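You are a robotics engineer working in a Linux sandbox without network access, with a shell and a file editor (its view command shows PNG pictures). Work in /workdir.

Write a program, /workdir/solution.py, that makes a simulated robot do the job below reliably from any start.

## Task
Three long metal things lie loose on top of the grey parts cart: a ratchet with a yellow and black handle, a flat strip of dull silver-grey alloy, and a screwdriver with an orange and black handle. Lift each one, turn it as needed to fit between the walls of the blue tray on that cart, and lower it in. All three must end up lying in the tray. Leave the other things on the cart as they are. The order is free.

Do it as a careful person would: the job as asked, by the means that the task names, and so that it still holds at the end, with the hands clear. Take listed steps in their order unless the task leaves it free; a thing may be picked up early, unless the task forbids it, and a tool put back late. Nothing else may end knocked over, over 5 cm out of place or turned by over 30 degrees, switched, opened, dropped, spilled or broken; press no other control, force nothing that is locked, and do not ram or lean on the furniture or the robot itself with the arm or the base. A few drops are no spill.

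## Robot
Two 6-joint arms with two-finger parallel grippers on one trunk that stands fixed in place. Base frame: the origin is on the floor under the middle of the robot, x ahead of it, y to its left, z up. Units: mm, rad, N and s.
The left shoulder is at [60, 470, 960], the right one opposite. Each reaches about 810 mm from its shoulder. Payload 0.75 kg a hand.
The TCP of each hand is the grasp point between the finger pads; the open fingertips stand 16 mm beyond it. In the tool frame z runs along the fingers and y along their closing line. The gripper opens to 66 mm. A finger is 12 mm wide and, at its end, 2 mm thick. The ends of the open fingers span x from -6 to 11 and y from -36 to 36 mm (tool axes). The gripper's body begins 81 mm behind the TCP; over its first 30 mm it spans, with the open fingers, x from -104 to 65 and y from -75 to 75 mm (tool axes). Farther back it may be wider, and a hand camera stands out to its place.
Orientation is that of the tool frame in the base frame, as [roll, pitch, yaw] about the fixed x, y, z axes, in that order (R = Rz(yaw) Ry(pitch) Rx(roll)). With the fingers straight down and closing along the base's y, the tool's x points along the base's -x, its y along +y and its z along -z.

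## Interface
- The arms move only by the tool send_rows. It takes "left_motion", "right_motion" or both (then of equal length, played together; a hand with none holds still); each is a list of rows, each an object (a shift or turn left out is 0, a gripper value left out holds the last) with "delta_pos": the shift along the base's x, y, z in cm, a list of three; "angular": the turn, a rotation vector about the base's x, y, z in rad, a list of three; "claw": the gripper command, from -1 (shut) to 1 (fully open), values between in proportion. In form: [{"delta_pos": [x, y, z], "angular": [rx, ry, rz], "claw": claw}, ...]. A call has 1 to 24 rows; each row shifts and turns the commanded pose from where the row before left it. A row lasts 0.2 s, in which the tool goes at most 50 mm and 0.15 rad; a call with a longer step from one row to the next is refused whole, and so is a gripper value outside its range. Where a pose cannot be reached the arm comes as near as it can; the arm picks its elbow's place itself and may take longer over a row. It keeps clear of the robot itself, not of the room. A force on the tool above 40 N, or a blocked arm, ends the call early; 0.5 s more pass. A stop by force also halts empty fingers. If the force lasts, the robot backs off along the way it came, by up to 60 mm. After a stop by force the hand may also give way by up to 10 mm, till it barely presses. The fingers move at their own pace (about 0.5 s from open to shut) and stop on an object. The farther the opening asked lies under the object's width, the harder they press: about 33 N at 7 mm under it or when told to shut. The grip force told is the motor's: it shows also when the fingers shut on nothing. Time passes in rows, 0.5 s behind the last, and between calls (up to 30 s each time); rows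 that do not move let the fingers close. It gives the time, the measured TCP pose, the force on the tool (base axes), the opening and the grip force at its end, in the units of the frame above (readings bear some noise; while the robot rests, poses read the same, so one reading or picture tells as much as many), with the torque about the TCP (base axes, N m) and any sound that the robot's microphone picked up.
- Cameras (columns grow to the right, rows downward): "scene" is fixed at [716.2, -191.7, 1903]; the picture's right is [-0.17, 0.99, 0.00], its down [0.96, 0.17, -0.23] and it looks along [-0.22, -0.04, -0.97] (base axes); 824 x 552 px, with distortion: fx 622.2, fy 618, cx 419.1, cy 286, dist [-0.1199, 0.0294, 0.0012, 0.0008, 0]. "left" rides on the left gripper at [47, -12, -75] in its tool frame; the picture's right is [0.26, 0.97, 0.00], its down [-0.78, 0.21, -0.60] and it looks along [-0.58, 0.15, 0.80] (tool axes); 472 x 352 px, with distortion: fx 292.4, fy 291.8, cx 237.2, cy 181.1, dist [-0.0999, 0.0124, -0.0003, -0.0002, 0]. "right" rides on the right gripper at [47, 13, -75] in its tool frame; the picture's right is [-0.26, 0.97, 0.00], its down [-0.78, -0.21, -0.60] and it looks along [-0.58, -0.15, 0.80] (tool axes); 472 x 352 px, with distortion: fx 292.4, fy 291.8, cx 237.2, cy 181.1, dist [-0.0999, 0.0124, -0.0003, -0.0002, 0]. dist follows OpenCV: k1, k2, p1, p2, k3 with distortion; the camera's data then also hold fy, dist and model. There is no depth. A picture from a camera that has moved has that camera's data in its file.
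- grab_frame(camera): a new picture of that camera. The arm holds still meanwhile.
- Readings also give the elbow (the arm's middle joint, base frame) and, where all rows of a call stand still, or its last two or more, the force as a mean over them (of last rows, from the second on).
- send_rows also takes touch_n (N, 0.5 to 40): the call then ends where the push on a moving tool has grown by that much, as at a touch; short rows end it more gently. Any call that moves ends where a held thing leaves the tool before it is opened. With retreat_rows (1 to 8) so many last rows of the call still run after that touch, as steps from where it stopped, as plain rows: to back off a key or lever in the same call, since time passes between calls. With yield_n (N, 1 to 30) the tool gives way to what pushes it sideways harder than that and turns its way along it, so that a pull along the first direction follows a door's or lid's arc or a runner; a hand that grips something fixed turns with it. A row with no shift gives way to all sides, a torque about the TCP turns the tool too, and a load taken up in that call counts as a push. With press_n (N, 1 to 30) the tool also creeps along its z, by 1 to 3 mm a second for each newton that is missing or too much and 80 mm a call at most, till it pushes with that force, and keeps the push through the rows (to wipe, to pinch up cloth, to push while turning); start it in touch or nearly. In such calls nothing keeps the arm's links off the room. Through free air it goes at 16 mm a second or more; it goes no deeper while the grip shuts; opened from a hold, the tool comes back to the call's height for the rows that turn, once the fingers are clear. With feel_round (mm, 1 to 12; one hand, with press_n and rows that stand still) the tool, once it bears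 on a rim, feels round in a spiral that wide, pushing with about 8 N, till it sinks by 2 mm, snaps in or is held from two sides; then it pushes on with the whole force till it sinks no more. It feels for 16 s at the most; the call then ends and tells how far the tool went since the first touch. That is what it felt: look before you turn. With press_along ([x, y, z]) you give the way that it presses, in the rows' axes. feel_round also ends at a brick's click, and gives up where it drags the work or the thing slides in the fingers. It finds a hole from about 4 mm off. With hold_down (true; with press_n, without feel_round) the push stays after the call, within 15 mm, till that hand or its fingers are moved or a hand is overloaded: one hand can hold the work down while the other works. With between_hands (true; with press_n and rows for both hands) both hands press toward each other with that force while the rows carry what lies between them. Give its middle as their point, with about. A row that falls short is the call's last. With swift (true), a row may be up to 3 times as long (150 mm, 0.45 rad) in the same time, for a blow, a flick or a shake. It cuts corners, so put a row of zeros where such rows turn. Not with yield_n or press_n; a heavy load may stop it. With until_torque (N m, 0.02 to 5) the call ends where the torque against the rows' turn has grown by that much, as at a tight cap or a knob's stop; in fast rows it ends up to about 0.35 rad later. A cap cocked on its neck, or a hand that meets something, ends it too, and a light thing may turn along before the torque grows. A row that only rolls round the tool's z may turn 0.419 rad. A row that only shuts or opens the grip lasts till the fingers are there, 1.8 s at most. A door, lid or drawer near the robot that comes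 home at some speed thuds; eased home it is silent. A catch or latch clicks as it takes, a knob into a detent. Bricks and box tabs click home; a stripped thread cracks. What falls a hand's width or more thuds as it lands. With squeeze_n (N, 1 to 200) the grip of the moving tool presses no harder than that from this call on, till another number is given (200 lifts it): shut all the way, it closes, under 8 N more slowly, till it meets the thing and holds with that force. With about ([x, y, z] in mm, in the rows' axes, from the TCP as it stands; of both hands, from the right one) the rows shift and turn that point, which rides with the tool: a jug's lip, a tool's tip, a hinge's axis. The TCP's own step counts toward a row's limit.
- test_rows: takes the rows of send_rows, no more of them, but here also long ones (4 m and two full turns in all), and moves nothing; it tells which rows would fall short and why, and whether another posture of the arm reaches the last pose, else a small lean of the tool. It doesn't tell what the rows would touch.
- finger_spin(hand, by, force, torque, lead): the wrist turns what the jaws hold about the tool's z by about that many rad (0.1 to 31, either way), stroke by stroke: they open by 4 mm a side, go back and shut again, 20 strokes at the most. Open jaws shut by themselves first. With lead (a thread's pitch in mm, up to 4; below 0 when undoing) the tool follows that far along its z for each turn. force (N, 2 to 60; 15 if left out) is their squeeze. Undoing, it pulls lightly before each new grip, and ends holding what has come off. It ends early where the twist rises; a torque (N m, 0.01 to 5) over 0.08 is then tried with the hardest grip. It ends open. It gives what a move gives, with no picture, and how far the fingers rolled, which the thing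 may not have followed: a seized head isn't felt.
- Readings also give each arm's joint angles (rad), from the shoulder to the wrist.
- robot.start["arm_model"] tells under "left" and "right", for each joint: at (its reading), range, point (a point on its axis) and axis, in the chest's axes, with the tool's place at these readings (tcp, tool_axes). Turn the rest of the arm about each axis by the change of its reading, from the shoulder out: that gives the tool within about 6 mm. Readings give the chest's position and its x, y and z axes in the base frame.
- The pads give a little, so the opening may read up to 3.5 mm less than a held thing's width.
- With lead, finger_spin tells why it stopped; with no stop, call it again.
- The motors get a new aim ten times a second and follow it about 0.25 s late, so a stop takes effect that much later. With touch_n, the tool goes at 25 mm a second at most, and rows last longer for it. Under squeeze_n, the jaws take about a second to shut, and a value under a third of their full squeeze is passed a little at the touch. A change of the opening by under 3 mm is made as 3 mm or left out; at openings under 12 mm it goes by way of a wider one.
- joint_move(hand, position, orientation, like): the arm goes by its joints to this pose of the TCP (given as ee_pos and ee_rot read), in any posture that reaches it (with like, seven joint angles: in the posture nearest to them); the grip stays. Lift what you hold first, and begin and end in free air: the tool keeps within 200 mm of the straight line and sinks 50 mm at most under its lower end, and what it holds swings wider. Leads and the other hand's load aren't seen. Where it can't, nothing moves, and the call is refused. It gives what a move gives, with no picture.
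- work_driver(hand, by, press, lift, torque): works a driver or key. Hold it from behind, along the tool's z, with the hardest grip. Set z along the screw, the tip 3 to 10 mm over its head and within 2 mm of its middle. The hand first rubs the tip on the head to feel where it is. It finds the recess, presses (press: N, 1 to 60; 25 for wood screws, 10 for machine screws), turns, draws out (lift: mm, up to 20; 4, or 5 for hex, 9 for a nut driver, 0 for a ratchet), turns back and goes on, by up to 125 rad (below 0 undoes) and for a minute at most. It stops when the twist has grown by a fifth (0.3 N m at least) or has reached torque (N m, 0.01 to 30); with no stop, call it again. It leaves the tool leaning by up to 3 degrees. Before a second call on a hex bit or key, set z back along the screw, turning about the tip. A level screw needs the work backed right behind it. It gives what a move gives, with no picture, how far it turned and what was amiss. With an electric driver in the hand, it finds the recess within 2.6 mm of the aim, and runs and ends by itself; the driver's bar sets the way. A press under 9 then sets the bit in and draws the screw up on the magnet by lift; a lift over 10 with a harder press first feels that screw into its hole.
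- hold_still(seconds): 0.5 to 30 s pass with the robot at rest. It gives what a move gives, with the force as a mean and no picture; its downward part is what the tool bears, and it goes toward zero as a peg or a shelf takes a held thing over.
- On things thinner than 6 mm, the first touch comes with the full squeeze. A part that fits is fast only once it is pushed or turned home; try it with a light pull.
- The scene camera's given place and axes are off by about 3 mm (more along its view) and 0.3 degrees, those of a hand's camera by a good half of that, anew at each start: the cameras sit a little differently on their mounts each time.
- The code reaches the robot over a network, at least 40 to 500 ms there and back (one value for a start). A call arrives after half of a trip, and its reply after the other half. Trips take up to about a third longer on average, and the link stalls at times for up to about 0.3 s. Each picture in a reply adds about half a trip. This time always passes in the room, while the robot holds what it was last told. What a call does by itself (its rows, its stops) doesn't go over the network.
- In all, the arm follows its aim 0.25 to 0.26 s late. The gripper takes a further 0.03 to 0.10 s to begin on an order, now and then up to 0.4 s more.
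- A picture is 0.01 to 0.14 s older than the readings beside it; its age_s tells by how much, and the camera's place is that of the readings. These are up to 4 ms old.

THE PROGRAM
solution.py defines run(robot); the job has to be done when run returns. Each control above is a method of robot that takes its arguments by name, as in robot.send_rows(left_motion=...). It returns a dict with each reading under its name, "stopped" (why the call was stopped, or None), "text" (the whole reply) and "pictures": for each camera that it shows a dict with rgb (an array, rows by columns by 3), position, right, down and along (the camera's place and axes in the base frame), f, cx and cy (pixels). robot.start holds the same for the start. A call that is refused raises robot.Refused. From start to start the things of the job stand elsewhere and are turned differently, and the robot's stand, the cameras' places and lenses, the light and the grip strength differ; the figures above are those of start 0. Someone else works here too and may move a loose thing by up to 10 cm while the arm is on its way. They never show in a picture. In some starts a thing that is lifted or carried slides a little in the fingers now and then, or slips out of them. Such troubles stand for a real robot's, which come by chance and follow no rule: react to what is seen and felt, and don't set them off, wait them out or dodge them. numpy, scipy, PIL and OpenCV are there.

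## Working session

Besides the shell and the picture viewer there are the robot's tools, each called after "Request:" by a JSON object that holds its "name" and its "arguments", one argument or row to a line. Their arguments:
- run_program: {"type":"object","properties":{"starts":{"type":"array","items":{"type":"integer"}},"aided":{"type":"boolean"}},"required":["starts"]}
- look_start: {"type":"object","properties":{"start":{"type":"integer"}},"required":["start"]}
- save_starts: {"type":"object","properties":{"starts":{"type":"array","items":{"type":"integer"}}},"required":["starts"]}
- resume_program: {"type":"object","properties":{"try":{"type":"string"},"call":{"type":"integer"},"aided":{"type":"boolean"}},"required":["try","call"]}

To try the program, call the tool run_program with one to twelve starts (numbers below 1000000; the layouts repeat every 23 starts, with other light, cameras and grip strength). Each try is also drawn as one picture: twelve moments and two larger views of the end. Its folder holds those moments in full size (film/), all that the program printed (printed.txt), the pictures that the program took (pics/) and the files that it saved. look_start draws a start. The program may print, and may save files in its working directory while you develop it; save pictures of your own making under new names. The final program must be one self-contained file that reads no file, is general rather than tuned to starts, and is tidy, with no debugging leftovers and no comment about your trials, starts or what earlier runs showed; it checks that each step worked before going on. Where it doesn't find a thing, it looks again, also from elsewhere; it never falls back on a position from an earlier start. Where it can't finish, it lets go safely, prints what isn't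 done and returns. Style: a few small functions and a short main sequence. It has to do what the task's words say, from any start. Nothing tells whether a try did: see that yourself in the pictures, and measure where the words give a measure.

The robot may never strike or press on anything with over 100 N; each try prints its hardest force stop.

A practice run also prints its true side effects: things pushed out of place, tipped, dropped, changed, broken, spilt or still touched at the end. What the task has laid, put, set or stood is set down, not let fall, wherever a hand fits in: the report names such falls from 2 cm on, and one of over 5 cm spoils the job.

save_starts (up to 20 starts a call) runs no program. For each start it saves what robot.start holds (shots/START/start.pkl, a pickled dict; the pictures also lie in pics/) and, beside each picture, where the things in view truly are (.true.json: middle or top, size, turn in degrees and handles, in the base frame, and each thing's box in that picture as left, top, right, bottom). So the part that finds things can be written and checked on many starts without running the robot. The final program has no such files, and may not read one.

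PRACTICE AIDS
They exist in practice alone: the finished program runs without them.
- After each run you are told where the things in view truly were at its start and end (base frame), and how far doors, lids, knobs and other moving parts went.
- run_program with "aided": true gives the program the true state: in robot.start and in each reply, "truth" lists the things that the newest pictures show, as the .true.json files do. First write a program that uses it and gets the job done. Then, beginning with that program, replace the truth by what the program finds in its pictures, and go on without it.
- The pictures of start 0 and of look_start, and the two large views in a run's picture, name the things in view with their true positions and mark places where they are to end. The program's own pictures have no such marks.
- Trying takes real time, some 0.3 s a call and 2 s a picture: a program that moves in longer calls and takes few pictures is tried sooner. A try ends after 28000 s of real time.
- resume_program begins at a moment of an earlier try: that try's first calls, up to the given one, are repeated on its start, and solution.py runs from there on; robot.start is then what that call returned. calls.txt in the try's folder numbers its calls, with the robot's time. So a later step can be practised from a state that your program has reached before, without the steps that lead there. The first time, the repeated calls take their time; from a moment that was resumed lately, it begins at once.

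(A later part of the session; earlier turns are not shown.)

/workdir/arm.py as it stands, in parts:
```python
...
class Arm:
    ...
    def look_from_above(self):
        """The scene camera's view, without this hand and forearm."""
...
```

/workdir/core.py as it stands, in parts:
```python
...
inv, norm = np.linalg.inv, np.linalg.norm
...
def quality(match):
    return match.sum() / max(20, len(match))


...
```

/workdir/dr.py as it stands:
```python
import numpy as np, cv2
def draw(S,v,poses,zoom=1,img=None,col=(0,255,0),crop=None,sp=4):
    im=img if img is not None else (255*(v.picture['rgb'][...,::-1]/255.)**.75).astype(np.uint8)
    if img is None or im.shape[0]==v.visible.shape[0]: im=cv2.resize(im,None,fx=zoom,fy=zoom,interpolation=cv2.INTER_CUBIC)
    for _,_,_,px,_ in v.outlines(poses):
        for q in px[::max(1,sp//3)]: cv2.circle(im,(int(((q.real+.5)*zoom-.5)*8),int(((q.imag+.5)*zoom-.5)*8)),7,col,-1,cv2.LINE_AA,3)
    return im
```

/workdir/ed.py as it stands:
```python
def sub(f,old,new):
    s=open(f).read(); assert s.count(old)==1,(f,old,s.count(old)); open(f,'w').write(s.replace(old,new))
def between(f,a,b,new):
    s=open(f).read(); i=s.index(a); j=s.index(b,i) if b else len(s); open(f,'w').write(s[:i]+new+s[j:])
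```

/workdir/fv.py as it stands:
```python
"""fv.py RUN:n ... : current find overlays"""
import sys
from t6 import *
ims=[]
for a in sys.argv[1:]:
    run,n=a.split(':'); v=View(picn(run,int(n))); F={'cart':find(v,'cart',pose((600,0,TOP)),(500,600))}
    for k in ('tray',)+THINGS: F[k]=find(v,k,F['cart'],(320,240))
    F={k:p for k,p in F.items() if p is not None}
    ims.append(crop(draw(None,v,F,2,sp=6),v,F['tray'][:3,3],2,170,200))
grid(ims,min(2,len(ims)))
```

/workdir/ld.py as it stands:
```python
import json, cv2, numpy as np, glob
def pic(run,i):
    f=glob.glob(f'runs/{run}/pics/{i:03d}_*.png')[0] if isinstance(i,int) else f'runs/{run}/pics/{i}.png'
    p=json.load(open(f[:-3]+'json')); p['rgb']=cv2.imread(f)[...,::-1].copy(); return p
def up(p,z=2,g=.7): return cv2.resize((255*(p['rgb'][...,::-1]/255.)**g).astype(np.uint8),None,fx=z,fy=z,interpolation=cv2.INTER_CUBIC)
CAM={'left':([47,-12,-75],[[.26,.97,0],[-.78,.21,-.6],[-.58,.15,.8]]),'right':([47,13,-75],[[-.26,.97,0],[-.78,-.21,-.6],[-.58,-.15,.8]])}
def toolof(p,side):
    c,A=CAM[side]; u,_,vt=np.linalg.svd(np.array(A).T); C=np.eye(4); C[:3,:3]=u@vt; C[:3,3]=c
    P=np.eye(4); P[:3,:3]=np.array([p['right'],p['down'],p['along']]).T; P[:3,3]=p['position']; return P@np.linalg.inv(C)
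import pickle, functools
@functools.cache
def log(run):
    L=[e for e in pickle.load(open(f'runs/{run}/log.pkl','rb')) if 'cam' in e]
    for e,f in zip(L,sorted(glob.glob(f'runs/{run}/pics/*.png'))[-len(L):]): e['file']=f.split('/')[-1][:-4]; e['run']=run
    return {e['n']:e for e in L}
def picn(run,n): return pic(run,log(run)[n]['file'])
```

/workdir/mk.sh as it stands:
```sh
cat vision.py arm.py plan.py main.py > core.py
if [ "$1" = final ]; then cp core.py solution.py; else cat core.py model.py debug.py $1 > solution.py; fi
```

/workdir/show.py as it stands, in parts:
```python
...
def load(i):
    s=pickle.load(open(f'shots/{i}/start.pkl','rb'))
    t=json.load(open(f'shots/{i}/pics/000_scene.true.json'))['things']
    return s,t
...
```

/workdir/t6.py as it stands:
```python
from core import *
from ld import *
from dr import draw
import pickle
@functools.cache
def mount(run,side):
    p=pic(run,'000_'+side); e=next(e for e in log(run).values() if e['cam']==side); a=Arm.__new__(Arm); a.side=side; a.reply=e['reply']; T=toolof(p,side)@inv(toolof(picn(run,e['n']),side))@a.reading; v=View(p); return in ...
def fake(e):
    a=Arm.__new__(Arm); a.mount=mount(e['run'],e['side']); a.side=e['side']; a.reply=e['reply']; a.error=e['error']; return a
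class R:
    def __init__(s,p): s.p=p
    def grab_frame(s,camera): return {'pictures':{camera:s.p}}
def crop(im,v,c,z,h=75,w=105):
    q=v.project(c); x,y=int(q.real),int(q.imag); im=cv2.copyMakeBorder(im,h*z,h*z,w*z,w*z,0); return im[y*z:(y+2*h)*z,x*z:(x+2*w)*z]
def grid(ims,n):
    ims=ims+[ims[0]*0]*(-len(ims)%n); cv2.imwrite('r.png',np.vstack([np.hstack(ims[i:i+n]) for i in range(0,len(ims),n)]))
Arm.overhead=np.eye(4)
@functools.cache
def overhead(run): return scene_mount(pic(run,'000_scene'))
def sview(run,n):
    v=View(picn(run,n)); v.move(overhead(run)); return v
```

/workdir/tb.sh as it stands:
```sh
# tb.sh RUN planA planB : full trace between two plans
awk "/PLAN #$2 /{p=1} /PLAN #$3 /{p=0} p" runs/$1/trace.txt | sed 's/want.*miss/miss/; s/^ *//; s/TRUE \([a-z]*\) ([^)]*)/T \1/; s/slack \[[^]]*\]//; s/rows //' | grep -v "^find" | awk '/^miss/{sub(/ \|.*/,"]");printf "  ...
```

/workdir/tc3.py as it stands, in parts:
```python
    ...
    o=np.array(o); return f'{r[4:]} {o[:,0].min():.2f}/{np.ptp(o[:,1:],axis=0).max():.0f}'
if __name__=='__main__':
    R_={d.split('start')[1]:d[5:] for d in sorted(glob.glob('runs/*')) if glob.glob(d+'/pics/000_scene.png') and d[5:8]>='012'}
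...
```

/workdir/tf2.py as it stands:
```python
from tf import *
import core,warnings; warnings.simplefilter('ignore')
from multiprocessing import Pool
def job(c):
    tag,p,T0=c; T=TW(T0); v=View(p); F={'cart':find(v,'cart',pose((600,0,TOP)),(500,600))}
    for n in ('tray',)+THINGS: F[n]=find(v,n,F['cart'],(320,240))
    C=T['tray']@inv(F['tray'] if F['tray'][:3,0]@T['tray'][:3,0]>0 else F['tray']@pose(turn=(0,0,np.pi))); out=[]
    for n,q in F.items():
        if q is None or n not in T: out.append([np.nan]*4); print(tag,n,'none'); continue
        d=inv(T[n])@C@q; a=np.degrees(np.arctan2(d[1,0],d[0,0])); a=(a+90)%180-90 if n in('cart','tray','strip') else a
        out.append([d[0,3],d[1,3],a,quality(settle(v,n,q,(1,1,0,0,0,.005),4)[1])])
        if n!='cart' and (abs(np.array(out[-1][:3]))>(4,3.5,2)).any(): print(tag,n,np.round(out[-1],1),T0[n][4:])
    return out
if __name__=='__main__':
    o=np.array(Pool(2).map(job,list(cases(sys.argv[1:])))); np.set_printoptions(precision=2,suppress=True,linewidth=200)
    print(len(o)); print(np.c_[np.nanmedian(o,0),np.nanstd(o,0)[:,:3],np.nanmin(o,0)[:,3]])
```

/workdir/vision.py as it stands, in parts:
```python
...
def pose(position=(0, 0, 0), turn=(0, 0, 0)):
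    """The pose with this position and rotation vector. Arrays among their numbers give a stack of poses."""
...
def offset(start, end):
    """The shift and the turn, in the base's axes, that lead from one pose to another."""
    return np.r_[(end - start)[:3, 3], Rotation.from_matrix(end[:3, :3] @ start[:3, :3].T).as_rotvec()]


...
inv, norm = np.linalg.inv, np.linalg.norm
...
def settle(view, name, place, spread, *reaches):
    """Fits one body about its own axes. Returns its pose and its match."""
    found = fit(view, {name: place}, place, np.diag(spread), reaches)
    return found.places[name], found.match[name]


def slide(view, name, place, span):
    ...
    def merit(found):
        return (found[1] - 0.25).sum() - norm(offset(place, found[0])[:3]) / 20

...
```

Request:
{"name": "run_program", "arguments": {
  "starts": [52,53,54,55,56,57,58,60,61,62,63,64],
  "aided": true
}}

```text
start 52: the program ran to its end; ended at 257 s after 151 calls; force stops 0; side effects: none; picture: runs/022_start52/film.png
truly, at the start (base frame, mm): ratchet middle [613.0, 97.0, 804.0], turned -128.0 degrees; parts tray middle [487.0, 196.0, 811.0], turned -38.0 degrees; dull alloy trim strip middle [627.0, 309.0, 795.0], turned -38.0 degrees; cross screwdriver middle [410.0, 34.0, 803.0], turned -38.0 degrees; shampoo bottle middle [738.0, -180.0, 885.0], turned -128.0 degrees
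truly, at the end (base frame, mm): ratchet middle [449.0, 225.0, 808.0], turned 53.0 degrees; parts tray middle [488.0, 196.0, 811.0], turned -38.0 degrees; dull alloy trim strip middle [525.0, 170.0, 799.0], turned -129.0 degrees; cross screwdriver middle [486.0, 200.0, 807.0], turned 52.0 degrees
PLAN #3 screw   6.8 l0 s -40 p  -7 at  -1   1 | st 543 tw   13 r  -2 c  3 | st 520 tw  -94 r  -3 c 36
  put False 25
PLAN #29 screw  20.7 l0 s -40 p  -1 at  -0   1 | st 526 tw   15 r  -0 c  3 | st 503 tw   88 r  -1 c 36
PLAN #70 ratch   9.1 l1 s  31 p   1 at  -1  49 | st 563 tw   85 r  29 c  6 | st 546 tw  -98 r  24 c  7
PLAN #110 strip   6.7 l1 s  23 p  -8 at   2 -45 | st 542 tw  -25 r  -1 c  3 | st 533 tw -106 r  -8 c  8

start 53: the program ran to its end; ended at 266 s after 149 calls; force stops 0; side effects: none; picture: runs/022_start53/film.png
truly, at the start (base frame, mm): ratchet middle [601.0, -52.0, 804.0], turned -141.0 degrees; parts tray middle [501.0, 73.0, 811.0], turned -51.0 degrees; dull alloy trim strip middle [663.0, 151.0, 795.0], turned -51.0 degrees; cross screwdriver middle [389.0, -68.0, 803.0], turned -51.0 degrees; shampoo bottle middle [660.0, -351.0, 885.0], turned -141.0 degrees
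truly, at the end (base frame, mm): ratchet middle [516.0, 25.0, 808.0], turned -144.0 degrees; parts tray middle [497.0, 78.0, 811.0], turned -53.0 degrees; dull alloy trim strip middle [470.0, 123.0, 799.0], turned 42.0 degrees; cross screwdriver middle [498.0, 80.0, 807.0], turned 39.0 degrees; shampoo bottle middle [660.0, -351.0, 885.0], turned -141.0 degrees
PLAN #3 strip  29.0 l1 s  55 p -21 at  -3  42 | st 569 tw  -34 r  -1 c  1 | st 558 tw   99 r  -3 c  6
  pinch False 14
PLAN #18 screw  11.0 l0 s -42 p   8 at   0   0 | st 561 tw    7 r  -3 c  3 | st 542 tw   92 r -13 c 27
PLAN #62 ratch  37.2 r1 s  35 p -28 at -12 -50 | st 562 tw   15 r -18 c 43 | st 558 tw  -15 r  -0 c  0
PLAN #104 strip  90.7 l0 s  51 p -36 at   3  54 | st 567 tw  145 r -15 c -1 | st 553 tw  -75 r  -4 c  0

start 54: the program ran to its end; ended at 392 s after 210 calls; force stops 0; side effects: none; picture: runs/022_start54/film.png
truly, at the start (base frame, mm): ratchet middle [580.0, -20.0, 804.0], turned -137.0 degrees; parts tray middle [471.0, 98.0, 811.0], turned -47.0 degrees; dull alloy trim strip middle [627.0, 187.0, 795.0], turned -47.0 degrees; cross screwdriver middle [370.0, -50.0, 803.0], turned -47.0 degrees
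truly, at the end (base frame, mm): ratchet middle [465.0, 94.0, 808.0], turned -137.0 degrees; parts tray middle [471.0, 101.0, 811.0], turned -48.0 degrees; dull alloy trim strip middle [442.0, 138.0, 799.0], turned 44.0 degrees; cross screwdriver middle [504.0, 66.0, 807.0], turned 40.0 degrees; shampoo bottle middle [660.0, -314.0, 885.0], turned -137.0 degrees
PLAN #3 strip  11.1 l1 s  44 p -10 at  -1  44 | st 558 tw  -25 r  -1 c  3 | st 530 tw   95 r  -7 c  8
  put False 22
PLAN #26 strip  17.2 l0 s  13 p -23 at   1  43 | st 545 tw  144 r  -1 c  2 | st 534 tw  -79 r  -8 c  8
  put False 48
PLAN #53 strip  27.1 l1 s  33 p -11 at   1  45 | st 554 tw  -27 r  -5 c  3 | st 530 tw   95 r  -6 c  8
PLAN #93 screw   8.0 l0 s -40 p   5 at  -2 -45 | st 546 tw   13 r  -2 c  3 | st 544 tw   95 r -14 c 11
PLAN #132 ratch  29.1 r1 s  32 p -36 at   1   5 | st 546 tw   25 r -18 c 44 | st 568 tw  -26 r   0 c  1
  put False 155
PLAN #159 ratch  43.3 r0 s  33 p -38 at  -3   4 | st 537 tw -148 r -20 c 16 | st 560 tw  151 r   1 c  3

start 55: the program ran to its end; ended at 232 s after 125 calls; force stops 0; side effects: none; picture: runs/022_start55/film.png
truly, at the start (base frame, mm): ratchet middle [582.0, 28.0, 804.0], turned -132.0 degrees; parts tray middle [464.0, 136.0, 811.0], turned -42.0 degrees; dull alloy trim strip middle [612.0, 238.0, 795.0], turned -42.0 degrees; cross screwdriver middle [376.0, -20.0, 803.0], turned -42.0 degrees; shampoo bottle middle [687.0, -258.0, 885.0], turned -132.0 degrees
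truly, at the end (base frame, mm): ratchet middle [462.0, 126.0, 808.0], turned -133.0 degrees; parts tray middle [464.0, 135.0, 811.0], turned -43.0 degrees; dull alloy trim strip middle [503.0, 104.0, 799.0], turned 48.0 degrees; cross screwdriver middle [432.0, 170.0, 807.0], turned 48.0 degrees
PLAN #3 ratch  16.8 r1 s  32 p -39 at   7 -40 | st 558 tw   -2 r   9 c 11 | st 567 tw  -13 r  -2 c  5
  pinch False 7
PLAN #11 ratch  19.4 r1 s  34 p -35 at  -9  -5 | st 517 tw   14 r  -0 c  9 | st 568 tw  -15 r  -1 c  5
PLAN #47 strip  10.0 l1 s  38 p  -3 at   2 -50 | st 553 tw  -21 r  -0 c  4 | st 545 tw   95 r   9 c  5
PLAN #89 screw   7.4 l0 s -40 p   3 at   0  43 | st 537 tw   16 r  -1 c  3 | st 507 tw   94 r   6 c  8

start 56: the program ran to its end; ended at 266 s after 136 calls; force stops 0; side effects: none; picture: runs/022_start56/film.png
truly, at the start (base frame, mm): ratchet middle [651.0, -60.0, 804.0], turned -135.0 degrees; parts tray middle [538.0, 52.0, 811.0], turned -45.0 degrees; dull alloy trim strip middle [689.0, 149.0, 795.0], turned -45.0 degrees; cross screwdriver middle [443.0, -100.0, 803.0], turned -45.0 degrees
truly, at the end (base frame, mm): ratchet middle [499.0, 80.0, 808.0], turned -132.0 degrees; parts tray middle [539.0, 52.0, 811.0], turned -44.0 degrees; dull alloy trim strip middle [536.0, 51.0, 799.0], turned 45.0 degrees; cross screwdriver middle [572.0, 13.0, 807.0], turned 46.0 degrees
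PLAN #3 strip  50.2 l0 s  53 p -30 at  -4   2 | st 569 tw  148 r   1 c  1 | st 566 tw  -56 r  24 c  7
PLAN #48 screw  46.3 r0 s -40 p  26 at  -6 -47 | st 543 tw -108 r   0 c -0 | st 569 tw   -4 r -10 c  1
PLAN #92 ratch  22.1 r1 s  32 p -39 at   6  44 | st 567 tw   20 r   6 c 14 | st 561 tw   -9 r  -0 c  2

start 57: the program ran to its end; ended at 260 s after 139 calls; force stops 0; side effects: none; picture: runs/022_start57/film.png
truly, at the start (base frame, mm): ratchet middle [622.0, -78.0, 804.0], turned -138.0 degrees; parts tray middle [516.0, 42.0, 811.0], turned -48.0 degrees; dull alloy trim strip middle [673.0, 128.0, 795.0], turned -48.0 degrees; cross screwdriver middle [412.0, -104.0, 803.0], turned -48.0 degrees; measuring set case middle [454.0, -897.0, 820.0], turned -138.0 degrees
truly, at the end (base frame, mm): ratchet middle [499.0, 50.0, 808.0], turned -138.0 degrees; parts tray middle [535.0, 14.0, 811.0], turned -49.0 degrees; dull alloy trim strip middle [541.0, 21.0, 799.0], turned 39.0 degrees; cross screwdriver middle [559.0, -23.0, 807.0], turned 41.0 degrees; shampoo bottle middle [697.0, -373.0, 885.0], turned -138.0 degrees
PLAN #3 strip  38.5 l0 s  53 p -27 at  -2   1 | st 569 tw  148 r   0 c  1 | st 555 tw  -58 r  22 c  8
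  pinch False 13
PLAN #18 strip  42.3 l1 s  60 p -23 at   8  10 | st 570 tw  -27 r  -4 c  3 | st 567 tw  116 r  25 c  6
PLAN #60 screw  30.5 r0 s -40 p  20 at  -6 -44 | st 521 tw -117 r   3 c -0 | st 563 tw   -5 r  -6 c  4
PLAN #100 ratch  12.7 r1 s  34 p -33 at  -1  51 | st 557 tw   27 r -16 c  7 | st 540 tw   -5 r -10 c  3

start 58: the program ran to its end; ended at 229 s after 135 calls; force stops 0; side effects: none; picture: runs/022_start58/film.png
truly, at the start (base frame, mm): ratchet middle [609.0, -80.0, 804.0], turned -138.0 degrees; parts tray middle [502.0, 39.0, 811.0], turned -48.0 degrees; dull alloy trim strip middle [658.0, 127.0, 795.0], turned -48.0 degrees; cross screwdriver middle [399.0, -109.0, 803.0], turned -48.0 degrees
truly, at the end (base frame, mm): ratchet middle [463.0, 80.0, 808.0], turned -139.0 degrees; parts tray middle [502.0, 42.0, 811.0], turned -48.0 degrees; dull alloy trim strip middle [504.0, 45.0, 799.0], turned 41.0 degrees; cross screwdriver middle [534.0, -6.0, 807.0], turned 39.0 degrees; shampoo bottle middle [688.0, -374.0, 885.0], turned -138.0 degrees
PLAN #3 strip  26.6 l1 s  54 p -21 at   1   3 | st 568 tw  -26 r  -1 c  2 | st 547 tw  116 r  19 c 18
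PLAN #44 screw  25.3 r0 s -42 p  16 at  -6 -48 | st 521 tw -112 r  -1 c  1 | st 567 tw  -12 r -14 c  3
PLAN #89 ratch   8.2 r1 s  32 p -29 at  -1  50 | st 550 tw   14 r  -3 c 34 | st 553 tw  -12 r  -9 c  4
  pinch False 93
PLAN #97 ratch  12.3 r1 s  34 p -28 at  -1  49 | st 471 tw   29 r  -9 c 22 | st 556 tw  -11 r -11 c  5

start 60: the program ran to its end; ended at 226 s after 127 calls; force stops 0; side effects: none; picture: runs/022_start60/film.png
truly, at the start (base frame, mm): ratchet middle [578.0, -111.0, 804.0], turned -136.0 degrees; parts tray middle [467.0, 4.0, 811.0], turned -46.0 degrees; dull alloy trim strip middle [621.0, 97.0, 795.0], turned -46.0 degrees; cross screwdriver middle [369.0, -146.0, 803.0], turned -46.0 degrees
truly, at the end (base frame, mm): ratchet middle [498.0, -31.0, 808.0], turned -137.0 degrees; parts tray middle [465.0, 7.0, 811.0], turned -46.0 degrees; dull alloy trim strip middle [468.0, 4.0, 799.0], turned -136.0 degrees; cross screwdriver middle [433.0, 42.0, 807.0], turned 44.0 degrees; shampoo bottle middle [664.0, -403.0, 885.0], turned -136.0 degrees
PLAN #3 strip  22.6 l1 s  48 p -20 at   1   2 | st 562 tw  -17 r  -0 c  2 | st 553 tw -116 r -20 c 18
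PLAN #44 screw  11.5 r0 s -43 p   8 at   0  48 | st 460 tw -105 r  -2 c  3 | st 555 tw   -3 r  12 c  6
PLAN #86 ratch   3.7 r1 s  33 p -15 at   0 -51 | st 542 tw    4 r   8 c 24 | st 537 tw   -9 r   8 c  5

start 61: the program ran to its end; ended at 238 s after 131 calls; force stops 0; side effects: none; picture: runs/022_start61/film.png
truly, at the start (base frame, mm): ratchet middle [586.0, -99.0, 804.0], turned -142.0 degrees; parts tray middle [487.0, 27.0, 811.0], turned -52.0 degrees; dull alloy trim strip middle [649.0, 103.0, 795.0], turned -52.0 degrees; cross screwdriver middle [374.0, -113.0, 803.0], turned -52.0 degrees; shampoo bottle middle [643.0, -398.0, 885.0], turned -142.0 degrees; grease tin middle [739.0, -309.0, 828.0], turned -142.0 degrees
truly, at the end (base frame, mm): ratchet middle [516.0, -14.0, 808.0], turned -142.0 degrees; parts tray middle [487.0, 28.0, 811.0], turned -52.0 degrees; dull alloy trim strip middle [489.0, 25.0, 799.0], turned 37.0 degrees; cross screwdriver middle [452.0, 70.0, 807.0], turned 37.0 degrees; shampoo bottle middle [643.0, -398.0, 885.0], turned -142.0 degrees
PLAN #3 strip  33.7 l1 s  51 p -26 at  -1  -1 | st 568 tw  -32 r   0 c  0 | st 549 tw  119 r  20 c  9
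PLAN #43 screw  18.6 r0 s -40 p  15 at  -4  49 | st 506 tw -116 r  -1 c  1 | st 560 tw  -10 r  15 c  4
  pinch False 49
PLAN #53 screw  24.3 r0 s -38 p  14 at  -3  52 | st 481 tw -128 r  12 c  2 | st 567 tw   -7 r  18 c  4
PLAN #93 ratch   4.7 r1 s  33 p -21 at  -2 -50 | st 543 tw   -4 r   8 c 22 | st 552 tw  -17 r   9 c  5

start 62: the program ran to its end; ended at 427 s after 247 calls; force stops 0; side effects: none; picture: runs/022_start62/film.png
truly, at the start (base frame, mm): ratchet middle [580.0, 0.0, 804.0], turned -129.0 degrees; parts tray middle [455.0, 99.0, 811.0], turned -39.0 degrees; dull alloy trim strip middle [595.0, 211.0, 795.0], turned -39.0 degrees; cross screwdriver middle [377.0, -62.0, 803.0], turned -39.0 degrees; shampoo bottle middle [703.0, -278.0, 885.0], turned -129.0 degrees
truly, at the end (base frame, mm): ratchet middle [494.0, 71.0, 808.0], turned -131.0 degrees; parts tray middle [459.0, 98.0, 811.0], turned -39.0 degrees; dull alloy trim strip middle [456.0, 104.0, 799.0], turned -129.0 degrees; cross screwdriver middle [421.0, 131.0, 807.0], turned 51.0 degrees
PLAN #3 screw   9.5 l0 s -41 p   8 at  -0  45 | st 559 tw   24 r  -3 c  3 | st 533 tw  -94 r  -9 c  8
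  pinch False 11
PLAN #15 screw  31.5 r0 s -42 p  19 at  -4  47 | st 465 tw -125 r  21 c  1 | st 565 tw   12 r  29 c  9
PLAN #53 ratch   7.2 r1 s  34 p -32 at  -2 -47 | st 557 tw    4 r  13 c 15 | st 551 tw  -12 r  12 c  6
  put False 71
PLAN #75 ratch  22.2 r1 s  34 p -32 at   1 -43 | st 555 tw   10 r   9 c 19 | st 550 tw   -7 r   5 c  7
PLAN #114 strip  10.2 l1 s  35 p  -5 at   1   5 | st 547 tw  -14 r   0 c  3 | st 518 tw  -95 r  -6 c  7
  pinch False 131
PLAN #135 strip  25.5 l1 s  28 p  -6 at  -2   5 | st 552 tw  -15 r   1 c  2 | st 525 tw  -93 r  -4 c  7
  pinch False 153
PLAN #157 strip  32.1 l0 s  38 p -22 at  -0   5 | st 490 tw  155 r   3 c  1 | st 523 tw   70 r  -6 c  6
  put False 176
PLAN #181 strip  55.1 l1 s  82 p   7 PULL  20  -6 | st 550 tw  -19 r  17 c  2 | st 532 tw  -21 r  17 c  1
PLAN #208 strip  27.9 l1 s  16 p  -5 at   2   6 | st 551 tw  -17 r  10 c  2 | st 532 tw  -92 r  -2 c  6

start 63: the program ran to its end; ended at 231 s after 127 calls; force stops 0; side effects: none; picture: runs/022_start63/film.png
truly, at the start (base frame, mm): ratchet middle [599.0, -55.0, 804.0], turned -129.0 degrees; parts tray middle [475.0, 46.0, 811.0], turned -39.0 degrees; dull alloy trim strip middle [617.0, 156.0, 795.0], turned -39.0 degrees; cross screwdriver middle [395.0, -115.0, 803.0], turned -39.0 degrees; shampoo bottle middle [719.0, -335.0, 885.0], turned -129.0 degrees; grease tin middle [794.0, -228.0, 828.0], turned -129.0 degrees
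truly, at the end (base frame, mm): ratchet middle [436.0, 78.0, 808.0], turned -130.0 degrees; parts tray middle [474.0, 47.0, 811.0], turned -39.0 degrees; dull alloy trim strip middle [518.0, 12.0, 799.0], turned -130.0 degrees; cross screwdriver middle [478.0, 45.0, 807.0], turned 51.0 degrees
PLAN #3 screw  14.3 r0 s -41 p  16 at  -2  -2 | st 494 tw -106 r  -1 c  1 | st 560 tw   -3 r  -3 c 34
PLAN #47 strip  23.5 l1 s  50 p  -9 at   1 -53 | st 555 tw  -11 r  -2 c  3 | st 563 tw  -98 r -22 c  4
PLAN #88 ratch  14.2 r1 s  32 p -25 at   3  46 | st 559 tw    6 r  15 c 16 | st 555 tw   -8 r   2 c  3

start 64: the program ran to its end; ended at 239 s after 140 calls; force stops 0; side effects: none; picture: runs/022_start64/film.png
truly, at the start (base frame, mm): ratchet middle [571.0, 41.0, 804.0], turned -139.0 degrees; parts tray middle [467.0, 162.0, 811.0], turned -49.0 degrees; dull alloy trim strip middle [625.0, 246.0, 795.0], turned -49.0 degrees; cross screwdriver middle [360.0, 18.0, 803.0], turned -49.0 degrees; measuring set case middle [514.0, -920.0, 820.0], turned -139.0 degrees
truly, at the end (base frame, mm): ratchet middle [519.0, 110.0, 808.0], turned -142.0 degrees; parts tray middle [487.0, 139.0, 811.0], turned -49.0 degrees; dull alloy trim strip middle [481.0, 142.0, 799.0], turned 41.0 degrees; cross screwdriver middle [450.0, 177.0, 807.0], turned 41.0 degrees; shampoo bottle middle [641.0, -255.0, 885.0], turned -139.0 degrees
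PLAN #3 strip   8.7 l1 s  35 p  -9 at  -0  45 | st 551 tw  -32 r  -0 c  3 | st 515 tw -111 r   8 c  8
  pinch False 14
PLAN #18 ratch  29.0 r1 s  33 p -41 at   7 -41 | st 557 tw   12 r -14 c  6 | st 572 tw  -17 r -13 c  2
PLAN #60 strip  15.6 l0 s  27 p -14 at  -1   5 | st 543 tw  145 r   0 c  3 | st 533 tw  -87 r  -1 c  7
PLAN #101 screw  20.1 l0 s -41 p  -3 at   0  51 | st 517 tw    7 r  -1 c  3 | st 519 tw   80 r   8 c  2
```

```bash
cd /workdir; for r in 022_start54 022_start62 022_start52; do echo == $r; grep -B3 -E "put False|pinch False" runs/$r/trace.txt | sed 's/want.*miss/miss/; s/^ *//; s/TRUE \([a-z]*\) ([^)]*)/T \1/; s/slack \[[^]]*\]//; s/rows //' | tr -s ' '| cut -c1-130; done; grep "TRUE strip" runs/022_start62/trace.txt | sed 's/.*uvz//'
```

```text
== 022_start54
pinch True 21
#22 l 13 z 80.8 F [-19.3 8.7 -2.9] gap 0.0 st 579 stopped in row 11 (left hand): the held thing left the tool; the commanded pose 
miss [1.7 0.2 -21.7 | 0.4 -0.3 0.3]
put False 22
--
pinch True 47
#48 l 16 z 55.7 F [-15.3 5. -1.3] gap 0.0 st 555 stopped in row 8 (left hand): the held thing left the tool; the commanded pose is
miss [0.9 3.6 -48.8 | 0.6 0.8 0.2]
put False 48
--
pinch True 154
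#155 r 24 z 52.6 F [4.8 1.2 0.3] gap 0.0 st 537 stopped in row 15 (right hand): the held thing left the tool; the commanded pose i
miss [-5.9 -1.1 -54.3 | -1.4 1.3 0.4]
put False 155
== 022_start62
miss [0.6 0.8 -0.9 | -0.0 0.1 0.0]
T screwdriver uvz [ 93.6 -158.4 15. ] yaw 0.0 tilt 0 z 0.0..31.0
locate #11 err [5.4 6.2 -1.9 | -0.4 0.3 1.2] car 0.87/59 tra 0.81/155 scr 0.00/80
pinch False 11
--
pinch True 70
#71 r 15 z 72.3 F [13.5 12.2 1.8] gap 0.0 st 558 stopped in row 12 (right hand): the held thing left the tool; the commanded pose 
miss [0.5 -0.9 -33.5 | -0.4 0.8 0.0]
put False 71
--
miss [-0.3 0.4 -0.2 | 0.3 0.0 0.0]
#130 l 2 z 17.8 F [-1.3 2.3 8.1] gap 31.3 st 538 
slide #131 strip -108.0
pinch False 131
--
miss [0.6 -0.5 0.8 | -0.2 0.2 -0.1]
#152 l 2 z 19.1 F [-6.1 1.4 3.9] gap 31.6 st 544 
slide #153 strip -83.1
pinch False 153
--
pinch True 175
#176 l 18 z 42.5 F [ 5.8 -1.4 0.9] gap 0.0 st 478 stopped in row 7 (left hand): the held thing left the tool; the commanded pose i
miss [-0.7 1.4 -62.1 | 0.3 0.6 0.2]
put False 176
== 022_start52
pinch True 24
#25 l 12 z 65.9 F [-3.3 3.7 -0.8] gap 0.0 st 551 stopped in row 7 (left hand): the held thing left the tool; the commanded pose is
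miss [3.5 -4.5 -35.5 | -0.5 -0.3 -0.1]
put False 25
 [ 38.3 175.1   7. ] yaw 0.0 tilt 0 z 0.0..14.0
 [ 36.4 163.3   7. ] yaw 5.0 tilt 0 z 0.0..14.0
 [ 15.3 165.5   7. ] yaw 4.0 tilt 0 z 0.0..14.0
 [ 16.2 167.5   7. ] yaw 3.0 tilt 0 z 0.0..14.0
 [ 16.3 168.9  89. ] yaw 4.0 tilt 5 z 79.0..99.0
 [-4.3  6.8 93. ] yaw -90.0 tilt 12 z 76.0..110.0
 [-4.6  4.  69. ] yaw -90.0 tilt 9 z 58.0..80.0
 [-7.5  2.9 53. ] yaw -90.0 tilt 9 z 41.0..64.0
 [-6.1  2.8 11. ] yaw -90.0 tilt 0 z 4.0..18.0
```

```bash
cd /workdir && export OMP_NUM_THREADS=1; sed -i "s/a.error=e\['error'\]; return a/a.error=e['error']; a.overhead=overhead(e['run']); return a/" t6.py; grep "slide" runs/022_start62/trace.txt | tr '\n' ' '; python vw.py 022_start62 131 153 175 && echo ok
```

```text
   slide #25 screwdriver 0.0    slide #33 screwdriver 0.5    slide #62 ratchet -0.0    slide #70 ratchet 0.3    slide #84 ratchet -0.0    slide #92 ratchet -0.1    slide #123 strip 0.0    slide #131 strip -108.0    slide #145 strip 0.0    slide #153 strip -83.1    slide #167 strip -1.1    slide #175 strip 0.2    slide #192 strip -0.2    slide #201 strip -0.4    slide #218 strip -0.5    slide #226 strip -3.8 ok
```

View /workdir/r.png

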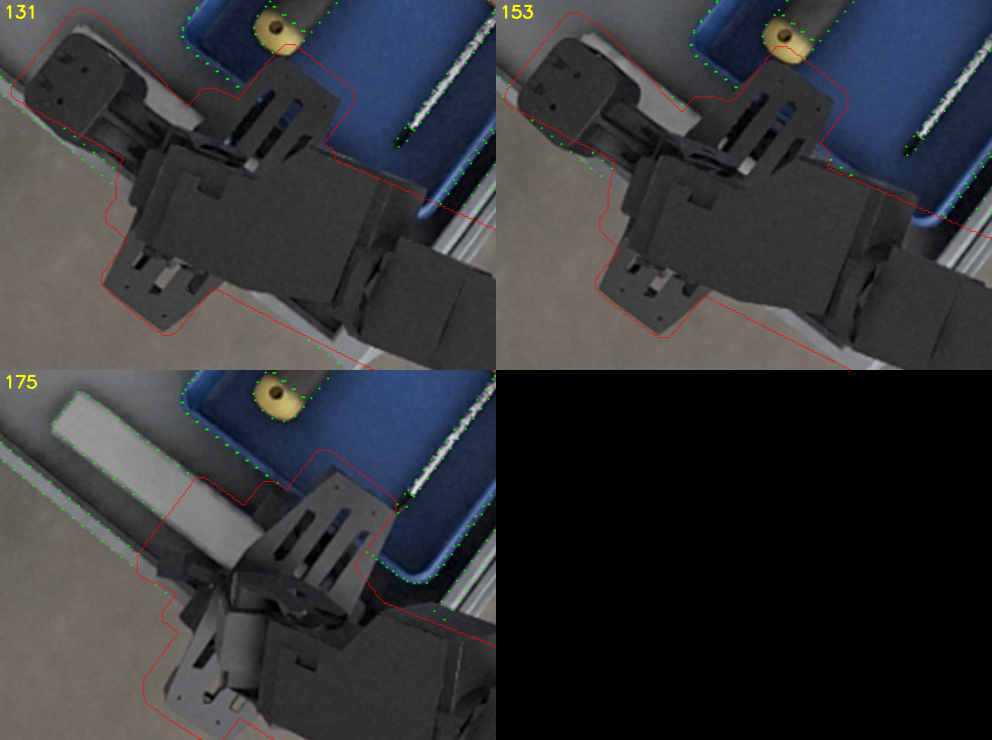

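```bash
cd /workdir && export OMP_NUM_THREADS=1; cat mv2.py | head -40; cat > ms.py <<'E'
"""evidence in the scene check of pinch: as logged, and with the map shifted on purpose"""
import sys,warnings; warnings.simplefilter('ignore')
from t6 import *
from multiprocessing import Pool
def job(r):
    out=[]
    for n,e in log(r).items():
        if e['cam']!='scene' or e['stage']!='pinch': continue
        a=fake(e); a.robot=R(picn(r,n)); v=a.look_from_above(); name=e['plan'][0][0]; P=e['world'][name]
        s0=[x for m,x in log(r).items() if m<n and x['stage']=='survey'][-1]
        true=np.subtract(e['truth'][name][:3],s0['truth'][name][:3])@P[:3,0]
        for sh in (0,-60,-30,30,60):
            Q=P@pose((-sh,0,0)); F=[settle(v,name,Q@pose((s,0,0)),(7,7,0,0,0,.02),14,5) for s in range(-108,109,12)]
            out.append((r,n,name,sh,true+sh,[(offset(np.eye(4),inv(Q)@p),m) for p,m in F]))
    return out
if __name__=='__main__':
    pickle.dump(sum(Pool(2).map(job,[d[5:] for d in sorted(glob.glob('runs/*')) if d[5:8] in sys.argv[1:]],1),[]),open('ms.pkl','wb'))
E
time python ms.py 019 021 022
```

```text
"""when did things truly move during the approach"""
import sys; from ld import *
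for p in sys.argv[1:]:
  for d in sorted(glob.glob(f'runs/{p}*')):
    last=None; k=0
    for n,e in log(d[5:]).items():
        k=k+1 if e['stage'] in('pick','pinch') else 0
        for name,t in e['truth'].items():
            if k and name in last and np.hypot(t[0]-last[name][0],t[1]-last[name][1])>18: print(d[5:],n,'look',k,e['cam'],name,round(np.hypot(t[0]-last[name][0],t[1]-last[name][1])))
        last=e['truth']
real	4m1.720s
user	7m43.205s
sys	0m0.704s
```

```bash
cd /workdir && export OMP_NUM_THREADS=1; cat > ms2.py <<'E'
from core import *
import pickle,collections
D=pickle.load(open('ms.pkl','rb'))
for r,n,name,sh,true,F in D:
    M=[(m-.25).sum()-norm(o[:3])/20 for o,m in F]; i=np.argmax(M); o,m=F[i]
    if abs(true)<8 and abs(o[0])>10: print(r,n,name,round(true),o[:2].round(),round(M[i],1),round(M[9],1),len(m),round(quality(m),2),len(F[9][1]))
for pen in (20,12,8,5,3):
    c=collections.Counter()
    for r,n,name,sh,true,F in D:
        M=[(m-.25).sum()-norm(o[:3])/pen for o,m in F]; i=np.argmax(M); o,m=F[i]
        if abs(true)<8: c[name[:3],'n0']+=1; c[name[:3],'FP']+=int(abs(o[0])>14)
        if abs(true)>22: c[name[:3],'n1']+=1; c[name[:3],'miss']+=int(abs(o[0])<=14)
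    print(pen,sorted(c.items()))
E
python ms2.py
```

```text
022_start62 131 strip 0 [-108.  -11.] 4.0 -0.0 55 0.42 0
022_start62 153 strip 0 [-83. -12.] 4.7 3.8 39 0.48 6
20 [(('rat', 'FP'), 0), (('rat', 'miss'), 0), (('rat', 'n0'), 40), (('rat', 'n1'), 160), (('scr', 'FP'), 0), (('scr', 'miss'), 11), (('scr', 'n0'), 36), (('scr', 'n1'), 144), (('str', 'FP'), 2), (('str', 'miss'), 13), (('str', 'n0'), 53), (('str', 'n1'), 212)]
12 [(('rat', 'FP'), 0), (('rat', 'miss'), 1), (('rat', 'n0'), 40), (('rat', 'n1'), 160), (('scr', 'FP'), 0), (('scr', 'miss'), 18), (('scr', 'n0'), 36), (('scr', 'n1'), 144), (('str', 'FP'), 1), (('str', 'miss'), 21), (('str', 'n0'), 53), (('str', 'n1'), 212)]
8 [(('rat', 'FP'), 0), (('rat', 'miss'), 3), (('rat', 'n0'), 40), (('rat', 'n1'), 160), (('scr', 'FP'), 0), (('scr', 'miss'), 24), (('scr', 'n0'), 36), (('scr', 'n1'), 144), (('str', 'FP'), 0), (('str', 'miss'), 29), (('str', 'n0'), 53), (('str', 'n1'), 212)]
5 [(('rat', 'FP'), 0), (('rat', 'miss'), 7), (('rat', 'n0'), 40), (('rat', 'n1'), 160), (('scr', 'FP'), 0), (('scr', 'miss'), 41), (('scr', 'n0'), 36), (('scr', 'n1'), 144), (('str', 'FP'), 0), (('str', 'miss'), 65), (('str', 'n0'), 53), (('str', 'n1'), 212)]
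3 [(('rat', 'FP'), 0), (('rat', 'miss'), 17), (('rat', 'n0'), 40), (('rat', 'n1'), 160), (('scr', 'FP'), 0), (('scr', 'miss'), 73), (('scr', 'n0'), 36), (('scr', 'n1'), 144), (('str', 'FP'), 0), (('str', 'miss'), 120), (('str', 'n0'), 53), (('str', 'n1'), 212)]
```

```bash
cd /workdir && export OMP_NUM_THREADS=1; cat > ms3.py <<'E'
from core import *
import pickle,collections
D=pickle.load(open('ms.pkl','rb'))
Q=collections.defaultdict(list)
for r,n,name,sh,true,F in D:
    M=[(m-.25).sum()-norm(o[:3])/20 for o,m in F]; i=np.argmax(M); o,m=F[i]
    if abs(true)>22 and abs(o[0])>14: Q[name].append((m.mean(),quality(m),abs(o[1])))
for k,q in Q.items(): print(k,np.percentile(q,[0,2,5,10,50,95,100],axis=0).round(2).T)
for base,lat in ((.25,1),(.4,1),(.5,1),(.25,10),(.35,5)):
    c=collections.Counter()
    for r,n,name,sh,true,F in D:
        M=[(m-base).sum()-norm(o[:2]*(1,lat))/20 for o,m in F]; i=np.argmax(M); o,m=F[i]
        if abs(true)<8: c[name[:3],'FP']+=int(abs(o[0])>14)
        if abs(true)>22: c[name[:3],'miss']+=int(abs(o[0])<=14)
    print(base,lat,sorted(c.items()))
E
python ms3.py
```

```text
ratchet [[0.53 0.56 0.6  0.63 0.72 0.81 0.84]
 [0.2  0.22 0.38 0.54 0.72 0.8  0.81]
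 [0.   0.01 0.02 0.08 0.66 4.93 5.7 ]]
strip [[1.700e-01 4.200e-01 4.800e-01 7.400e-01 8.600e-01 9.000e-01 9.200e-01]
 [9.000e-02 4.200e-01 4.800e-01 6.900e-01 8.600e-01 9.000e-01 9.200e-01]
 [1.000e-02 1.000e-02 4.000e-02 6.000e-02 2.200e-01 1.083e+01 1.667e+01]]
screwdriver [[ nan  nan  nan  nan  nan  nan  nan]
 [0.   0.   0.07 0.26 0.69 0.84 0.86]
 [0.   0.01 0.03 0.05 0.16 1.37 7.62]]
0.25 1 [(('rat', 'FP'), 0), (('rat', 'miss'), 0), (('scr', 'FP'), 0), (('scr', 'miss'), 11), (('str', 'FP'), 2), (('str', 'miss'), 13)]
0.4 1 [(('rat', 'FP'), 0), (('rat', 'miss'), 0), (('scr', 'FP'), 0), (('scr', 'miss'), 13), (('str', 'FP'), 0), (('str', 'miss'), 14)]
0.5 1 [(('rat', 'FP'), 0), (('rat', 'miss'), 1), (('scr', 'FP'), 0), (('scr', 'miss'), 13), (('str', 'FP'), 0), (('str', 'miss'), 14)]
0.25 10 [(('rat', 'FP'), 0), (('rat', 'miss'), 0), (('scr', 'FP'), 0), (('scr', 'miss'), 10), (('str', 'FP'), 1), (('str', 'miss'), 13)]
0.35 5 [(('rat', 'FP'), 0), (('rat', 'miss'), 0), (('scr', 'FP'), 0), (('scr', 'miss'), 12), (('str', 'FP'), 0), (('str', 'miss'), 14)]/workdir/ms3.py:7: RuntimeWarning: Mean of empty slice.
  if abs(true)>22 and abs(o[0])>14: Q[name].append((m.mean(),quality(m),abs(o[1])))
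numpy/_core/_methods.py:144: RuntimeWarning: invalid value encountered in scalar divide
  ret = ret.dtype.type(ret / rcount)
```

```bash
cd /workdir && export OMP_NUM_THREADS=1; python - <<'E'
from ed import *
sub('vision.py',"(found[1] - 0.25).sum()","(found[1] - 0.45).sum()")
E
sh mk.sh; cat mc.py; cat tf.py | head -30; time python tf2.py shots 014 020
```

```text
from tp import *
def edges(n):
    if n=='tray': return both_sides([(-130,0,20),(-130,90,20),(130,90,20),(130,0,20)])
    return both_sides([(x, high[1], 0) for low, high in BLOCKS[n] for x in (low[0], high[0])])
def case(k):
    rng=np.random.default_rng(k); i=k%23; W=W_(i); n=(THINGS+('tray',))[k//23%4]
    while True:
        a=rng.uniform(0,2*np.pi); d=rng.uniform(35,105); P=pose(W['cart'][:3,:3]@(d*np.cos(a),d*np.sin(a),0))@W[n]@pose(turn=(0,0,rng.normal()*.05))
        if clearance(apply(P,edges(n)),without(W,n)).min()>3: break
    W[n]=P; return W,f'{k} L{i} {n} u{d*np.cos(a):.0f} v{d*np.sin(a):.0f}'
if __name__=='__main__':
  for k in map(int,sys.argv[1:]):
    W,t=case(k); o=play(W); m=max(p.cost for p,_ in o)
    print(t,' '.join(f'{p.hold.name[:3]}{"P" if p.berth is None else ""}:{p.cost:.0f}' for p,_ in o),flush=True)
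    for p,d in o:
        if p.cost>55: print('      ',d,flush=True)
"""find on survey frames with truth"""
import sys,time
from t6 import *
from show import load
N={'ratchet':'ratchet','parts tray':'tray','dull alloy trim strip':'strip','cross screwdriver':'screwdriver'}
def TW(T):
    W={n:pose([*v[:2],TOP+BODIES[n].rest],(0,0,np.radians(v[3]+(90 if n=='tray' else 0)))) for n,v in T.items()}
    W['cart']=W['tray']@pose((0,-190,0),(0,0,-np.pi/2)); return W
def cases(pats):
    for pat in pats:
        if pat=='shots':
            for i in range(23):
                s,t=load(i); yield f'shot{i}',s['pictures']['scene'],{N[x['name']]:(*x['centre'],x['yaw'],x['tilt']) for x in t if x['name'] in N}
        else:
            for d in sorted(glob.glob(f'runs/{pat}*')):
                r=d[5:]; last=None; tr=open(d+'/trace.txt').read()
                for n,e in log(r).items():
                    if f'find #{n} strip' in tr and e['truth'] and e['truth']!=last: last=e['truth']; yield f'{r[:4]}{r[9:]}#{n}',picn(r,n),e['truth']
if __name__=='__main__':
  for tag,p,T0 in cases(sys.argv[1:]):
    T=TW(T0); v=View(p); F={'cart':find(v,'cart',pose((600,0,TOP)),(500,600),.025)}
    for n in ('tray',)+THINGS: F[n]=find(v,n,F['cart'][0],(320,240))
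    row=f'{tag:11s}'
    C=T['tray']@inv(F['tray'][0] if F['tray'][0][:3,0]@T['tray'][:3,0]>0 else F['tray'][0]@pose(turn=(0,0,np.pi)))
    for n,(q,m) in F.items():
        d=inv(T[n])@(q if n=='tray' else C@q); a=np.degrees(np.arctan2(d[1,0],d[0,0])); a=(a+90)%180-90 if n in('cart','tray','strip') else a
        row+=f' |{n[:3]} {m:.2f} {d[0,3]:3.0f} {d[1,3]:3.0f} {a:4.1f}'+(f' t{T0[n][4]}' if n in T0 and T0[n][4] else '')
    print(row,flush=True)
014_27#110 screwdriver [-1.7  0.2 -2.1  0.7] (0, 792.0, 823.0)
014_28#46 ratchet [-1.7 -2.1 -2.2  0.6] (126, 776.0, 825.0)
014_28#98 ratchet [-1.1 -2.7 -2.6  0.6] (126, 776.0, 825.0)
014_28#164 ratchet [-1.8 -2.7 -2.2  0.6] (126, 776.0, 825.0)
014_28#211 ratchet [-2.3 -3.  -2.9  0.6] (126, 776.0, 825.0)
014_33#109 strip [4.2 9.9 4.6 0.8] (15, 792.0, 859.0)
014_33#109 ratchet [-10.9  -5.6   2.3   0.6] (14, 791.0, 872.0)
014_33#109 screwdriver [-1.5  1.9  3.4  0.6] (22, 783.0, 824.0)
014_33#131 strip [4.3 9.9 4.7 0.8] (15, 792.0, 859.0)
014_33#131 ratchet [-10.7  -5.6   2.3   0.6] (14, 791.0, 872.0)
014_33#131 screwdriver [-1.6  1.7  2.7  0.6] (22, 783.0, 824.0)
014_33#166 strip [ 4.3 10.   4.1  0.8] (14, 792.0, 860.0)
014_33#166 ratchet [-10.2  -6.4   1.2   0.6] (15, 791.0, 874.0)
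014_33#184 strip [ 4.5 10.7  4.7  0.8] (14, 792.0, 860.0)
014_33#184 ratchet [-11.   -5.7   2.    0.6] (15, 791.0, 874.0)
014_33#219 strip [ 4.6 12.4  5.5  0.8] (15, 792.0, 860.0)
014_33#219 ratchet [-10.7  -5.3   2.7   0.5] (14, 791.0, 872.0)
020_49#32 strip [3.2 4.  2.3 0.9] (13, 792.0, 855.0)
020_49#109 screwdriver [-4.6  1.  -0.2  0.7] (0, 792.0, 823.0)
020_49#208 ratchet [-4.3  0.6 -0.2  0.6] (0, 792.0, 825.0)
020_50#140 ratchet [-2.6 -3.8  0.5  0.7] (126, 776.0, 825.0)
014_33#30 strip [4.5 9.6 4.5 0.9] (14, 792.0, 859.0)
014_33#40 strip [4.5 9.5 4.5 0.9] (14, 792.0, 859.0)
014_33#40 screwdriver [-0.5 -2.1 -2.2  0.7] (0, 788.0, 819.0)
014_33#70 strip [4.5 9.6 4.5 0.9] (14, 792.0, 859.0)
014_33#70 screwdriver [-0.7  2.   3.4  0.6] (22, 783.0, 824.0)
020_47#103 screwdriver [-6.8 -8.   1.5  0.8] (3, 825.0, 867.0)
020_47#140 strip [ 2.1 -3.7 -3.8  0.6] (0, 792.0, 806.0)
020_47#140 screwdriver [-4.4  4.8  2.2  0.7] (0, 806.0, 837.0)
020_47#165 strip [ 2.1 -3.7 -3.8  0.6] (0, 792.0, 806.0)
020_47#165 screwdriver [-4.5  5.2  2.3  0.7] (0, 806.0, 837.0)
020_47#204 strip [ 2.3 -3.9 -3.7  0.6] (0, 792.0, 806.0)
020_47#204 screwdriver [-4.2  4.8  2.1  0.7] (0, 806.0, 837.0)
020_48#75 strip [ 23.2 -22.    0.1   0.7] (18, 792.0, 863.0)
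020_48#75 ratchet [-0.9 30.9 -0.6  0.3] (0, 792.0, 825.0)
020_48#75 screwdriver [26.9  1.1  0.3  0.7] (0, 788.0, 819.0)
020_48#116 ratchet [-4.3  2.   1.1  0.4] (0, 792.0, 825.0)
020_48#143 screwdriver [2.6 1.9 4.9 0.4] (93, 790.0, 836.0)
020_48#180 ratchet [-5.1  2.3  0.   0.4] (0, 792.0, 825.0)
020_48#180 screwdriver [1.9 2.5 4.4 0.6] (101, 778.0, 831.0)
111
[[ 0.44 -0.24  0.01  0.81  8.99  1.81  0.37  0.41]
 [ 0.    0.    0.    0.82  0.    0.    0.    0.52]
 [ 0.2  -0.08 -0.1   0.89  2.65  3.58  1.45  0.6 ]
 [-2.11  0.94 -0.32  0.73  2.    3.41  0.84  0.33]
 [-1.27 -0.54 -0.14  0.75  3.01  1.58  1.16  0.34]]
real	2m8.046s
user	4m10.271s
sys	0m0.612s
```

```bash
cd /workdir && export OMP_NUM_THREADS=1; sed -i "s/v=View(picn(run,int(n)))/v=sview(run,int(n))/" fv.py; python fv.py 020_start48:116 020_start48:143 && python -c "
import cv2; im=cv2.imread('r.png'); cv2.imwrite('r.png',cv2.resize(im,None,fx=.75,fy=.75,interpolation=cv2.INTER_AREA))"; cat show.py
```

```text
import pickle, json, numpy as np, cv2, sys
def load(i):
    s=pickle.load(open(f'shots/{i}/start.pkl','rb'))
    t=json.load(open(f'shots/{i}/pics/000_scene.true.json'))['things']
    return s,t
if __name__=='__main__':
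    ims=[]
    for i in range(23):
        s,t=load(i)
        p=s['pictures']['scene']
        print(i,p['rgb'].shape,p['position'],p['along'],p['f'],s['left_ee_pos'],s['right_ee_pos'],s['chest position'])
        for x in t: print('    ',x['name'],x['centre'],x['size'],x['yaw'],x['tilt'],x['foot_top_z'],x.get('handles'))
        im=cv2.resize(p['rgb'][...,::-1].copy(),(824,552)); cv2.putText(im,str(i),(10,30),0,1,(0,255,255),2); ims.append(im)
    ims.append(ims[0]*0)
    for k in range(4):
        a=ims[6*k:6*k+6]
        cv2.imwrite(f'm{k}.png',np.vstack([np.hstack(a[j:j+2]) for j in (0,2,4)]))
```

Request:
{"name": "save_starts", "arguments": {
  "starts": [200,201,202,203,204,205,206,207,208,209,210,211,212,213,214,215,216,217,218,219]
}}

```text
shots/200: start.pkl, pics/000_scene.true.json, pics/000_right.true.json, pics/000_left.true.json
shots/201: start.pkl, pics/000_scene.true.json, pics/000_right.true.json, pics/000_left.true.json
shots/202: start.pkl, pics/000_scene.true.json, pics/000_right.true.json, pics/000_left.true.json
shots/203: start.pkl, pics/000_scene.true.json, pics/000_right.true.json, pics/000_left.true.json
shots/204: start.pkl, pics/000_scene.true.json, pics/000_right.true.json, pics/000_left.true.json
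shots/205: start.pkl, pics/000_scene.true.json, pics/000_right.true.json, pics/000_left.true.json
shots/206: start.pkl, pics/000_scene.true.json, pics/000_right.true.json, pics/000_left.true.json
shots/207: start.pkl, pics/000_scene.true.json, pics/000_right.true.json, pics/000_left.true.json
shots/208: start.pkl, pics/000_scene.true.json, pics/000_right.true.json, pics/000_left.true.json
shots/209: start.pkl, pics/000_scene.true.json, pics/000_right.true.json, pics/000_left.true.json
shots/210: start.pkl, pics/000_scene.true.json, pics/000_right.true.json, pics/000_left.true.json
shots/211: start.pkl, pics/000_scene.true.json, pics/000_right.true.json, pics/000_left.true.json
shots/212: start.pkl, pics/000_scene.true.json, pics/000_right.true.json, pics/000_left.true.json
shots/213: start.pkl, pics/000_scene.true.json, pics/000_right.true.json, pics/000_left.true.json
shots/214: start.pkl, pics/000_scene.true.json, pics/000_right.true.json, pics/000_left.true.json
shots/215: start.pkl, pics/000_scene.true.json, pics/000_right.true.json, pics/000_left.true.json
shots/216: start.pkl, pics/000_scene.true.json, pics/000_right.true.json, pics/000_left.true.json
shots/217: start.pkl, pics/000_scene.true.json, pics/000_right.true.json, pics/000_left.true.json
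shots/218: start.pkl, pics/000_scene.true.json, pics/000_right.true.json, pics/000_left.true.json
shots/219: start.pkl, pics/000_scene.true.json, pics/000_right.true.json, pics/000_left.true.json
```

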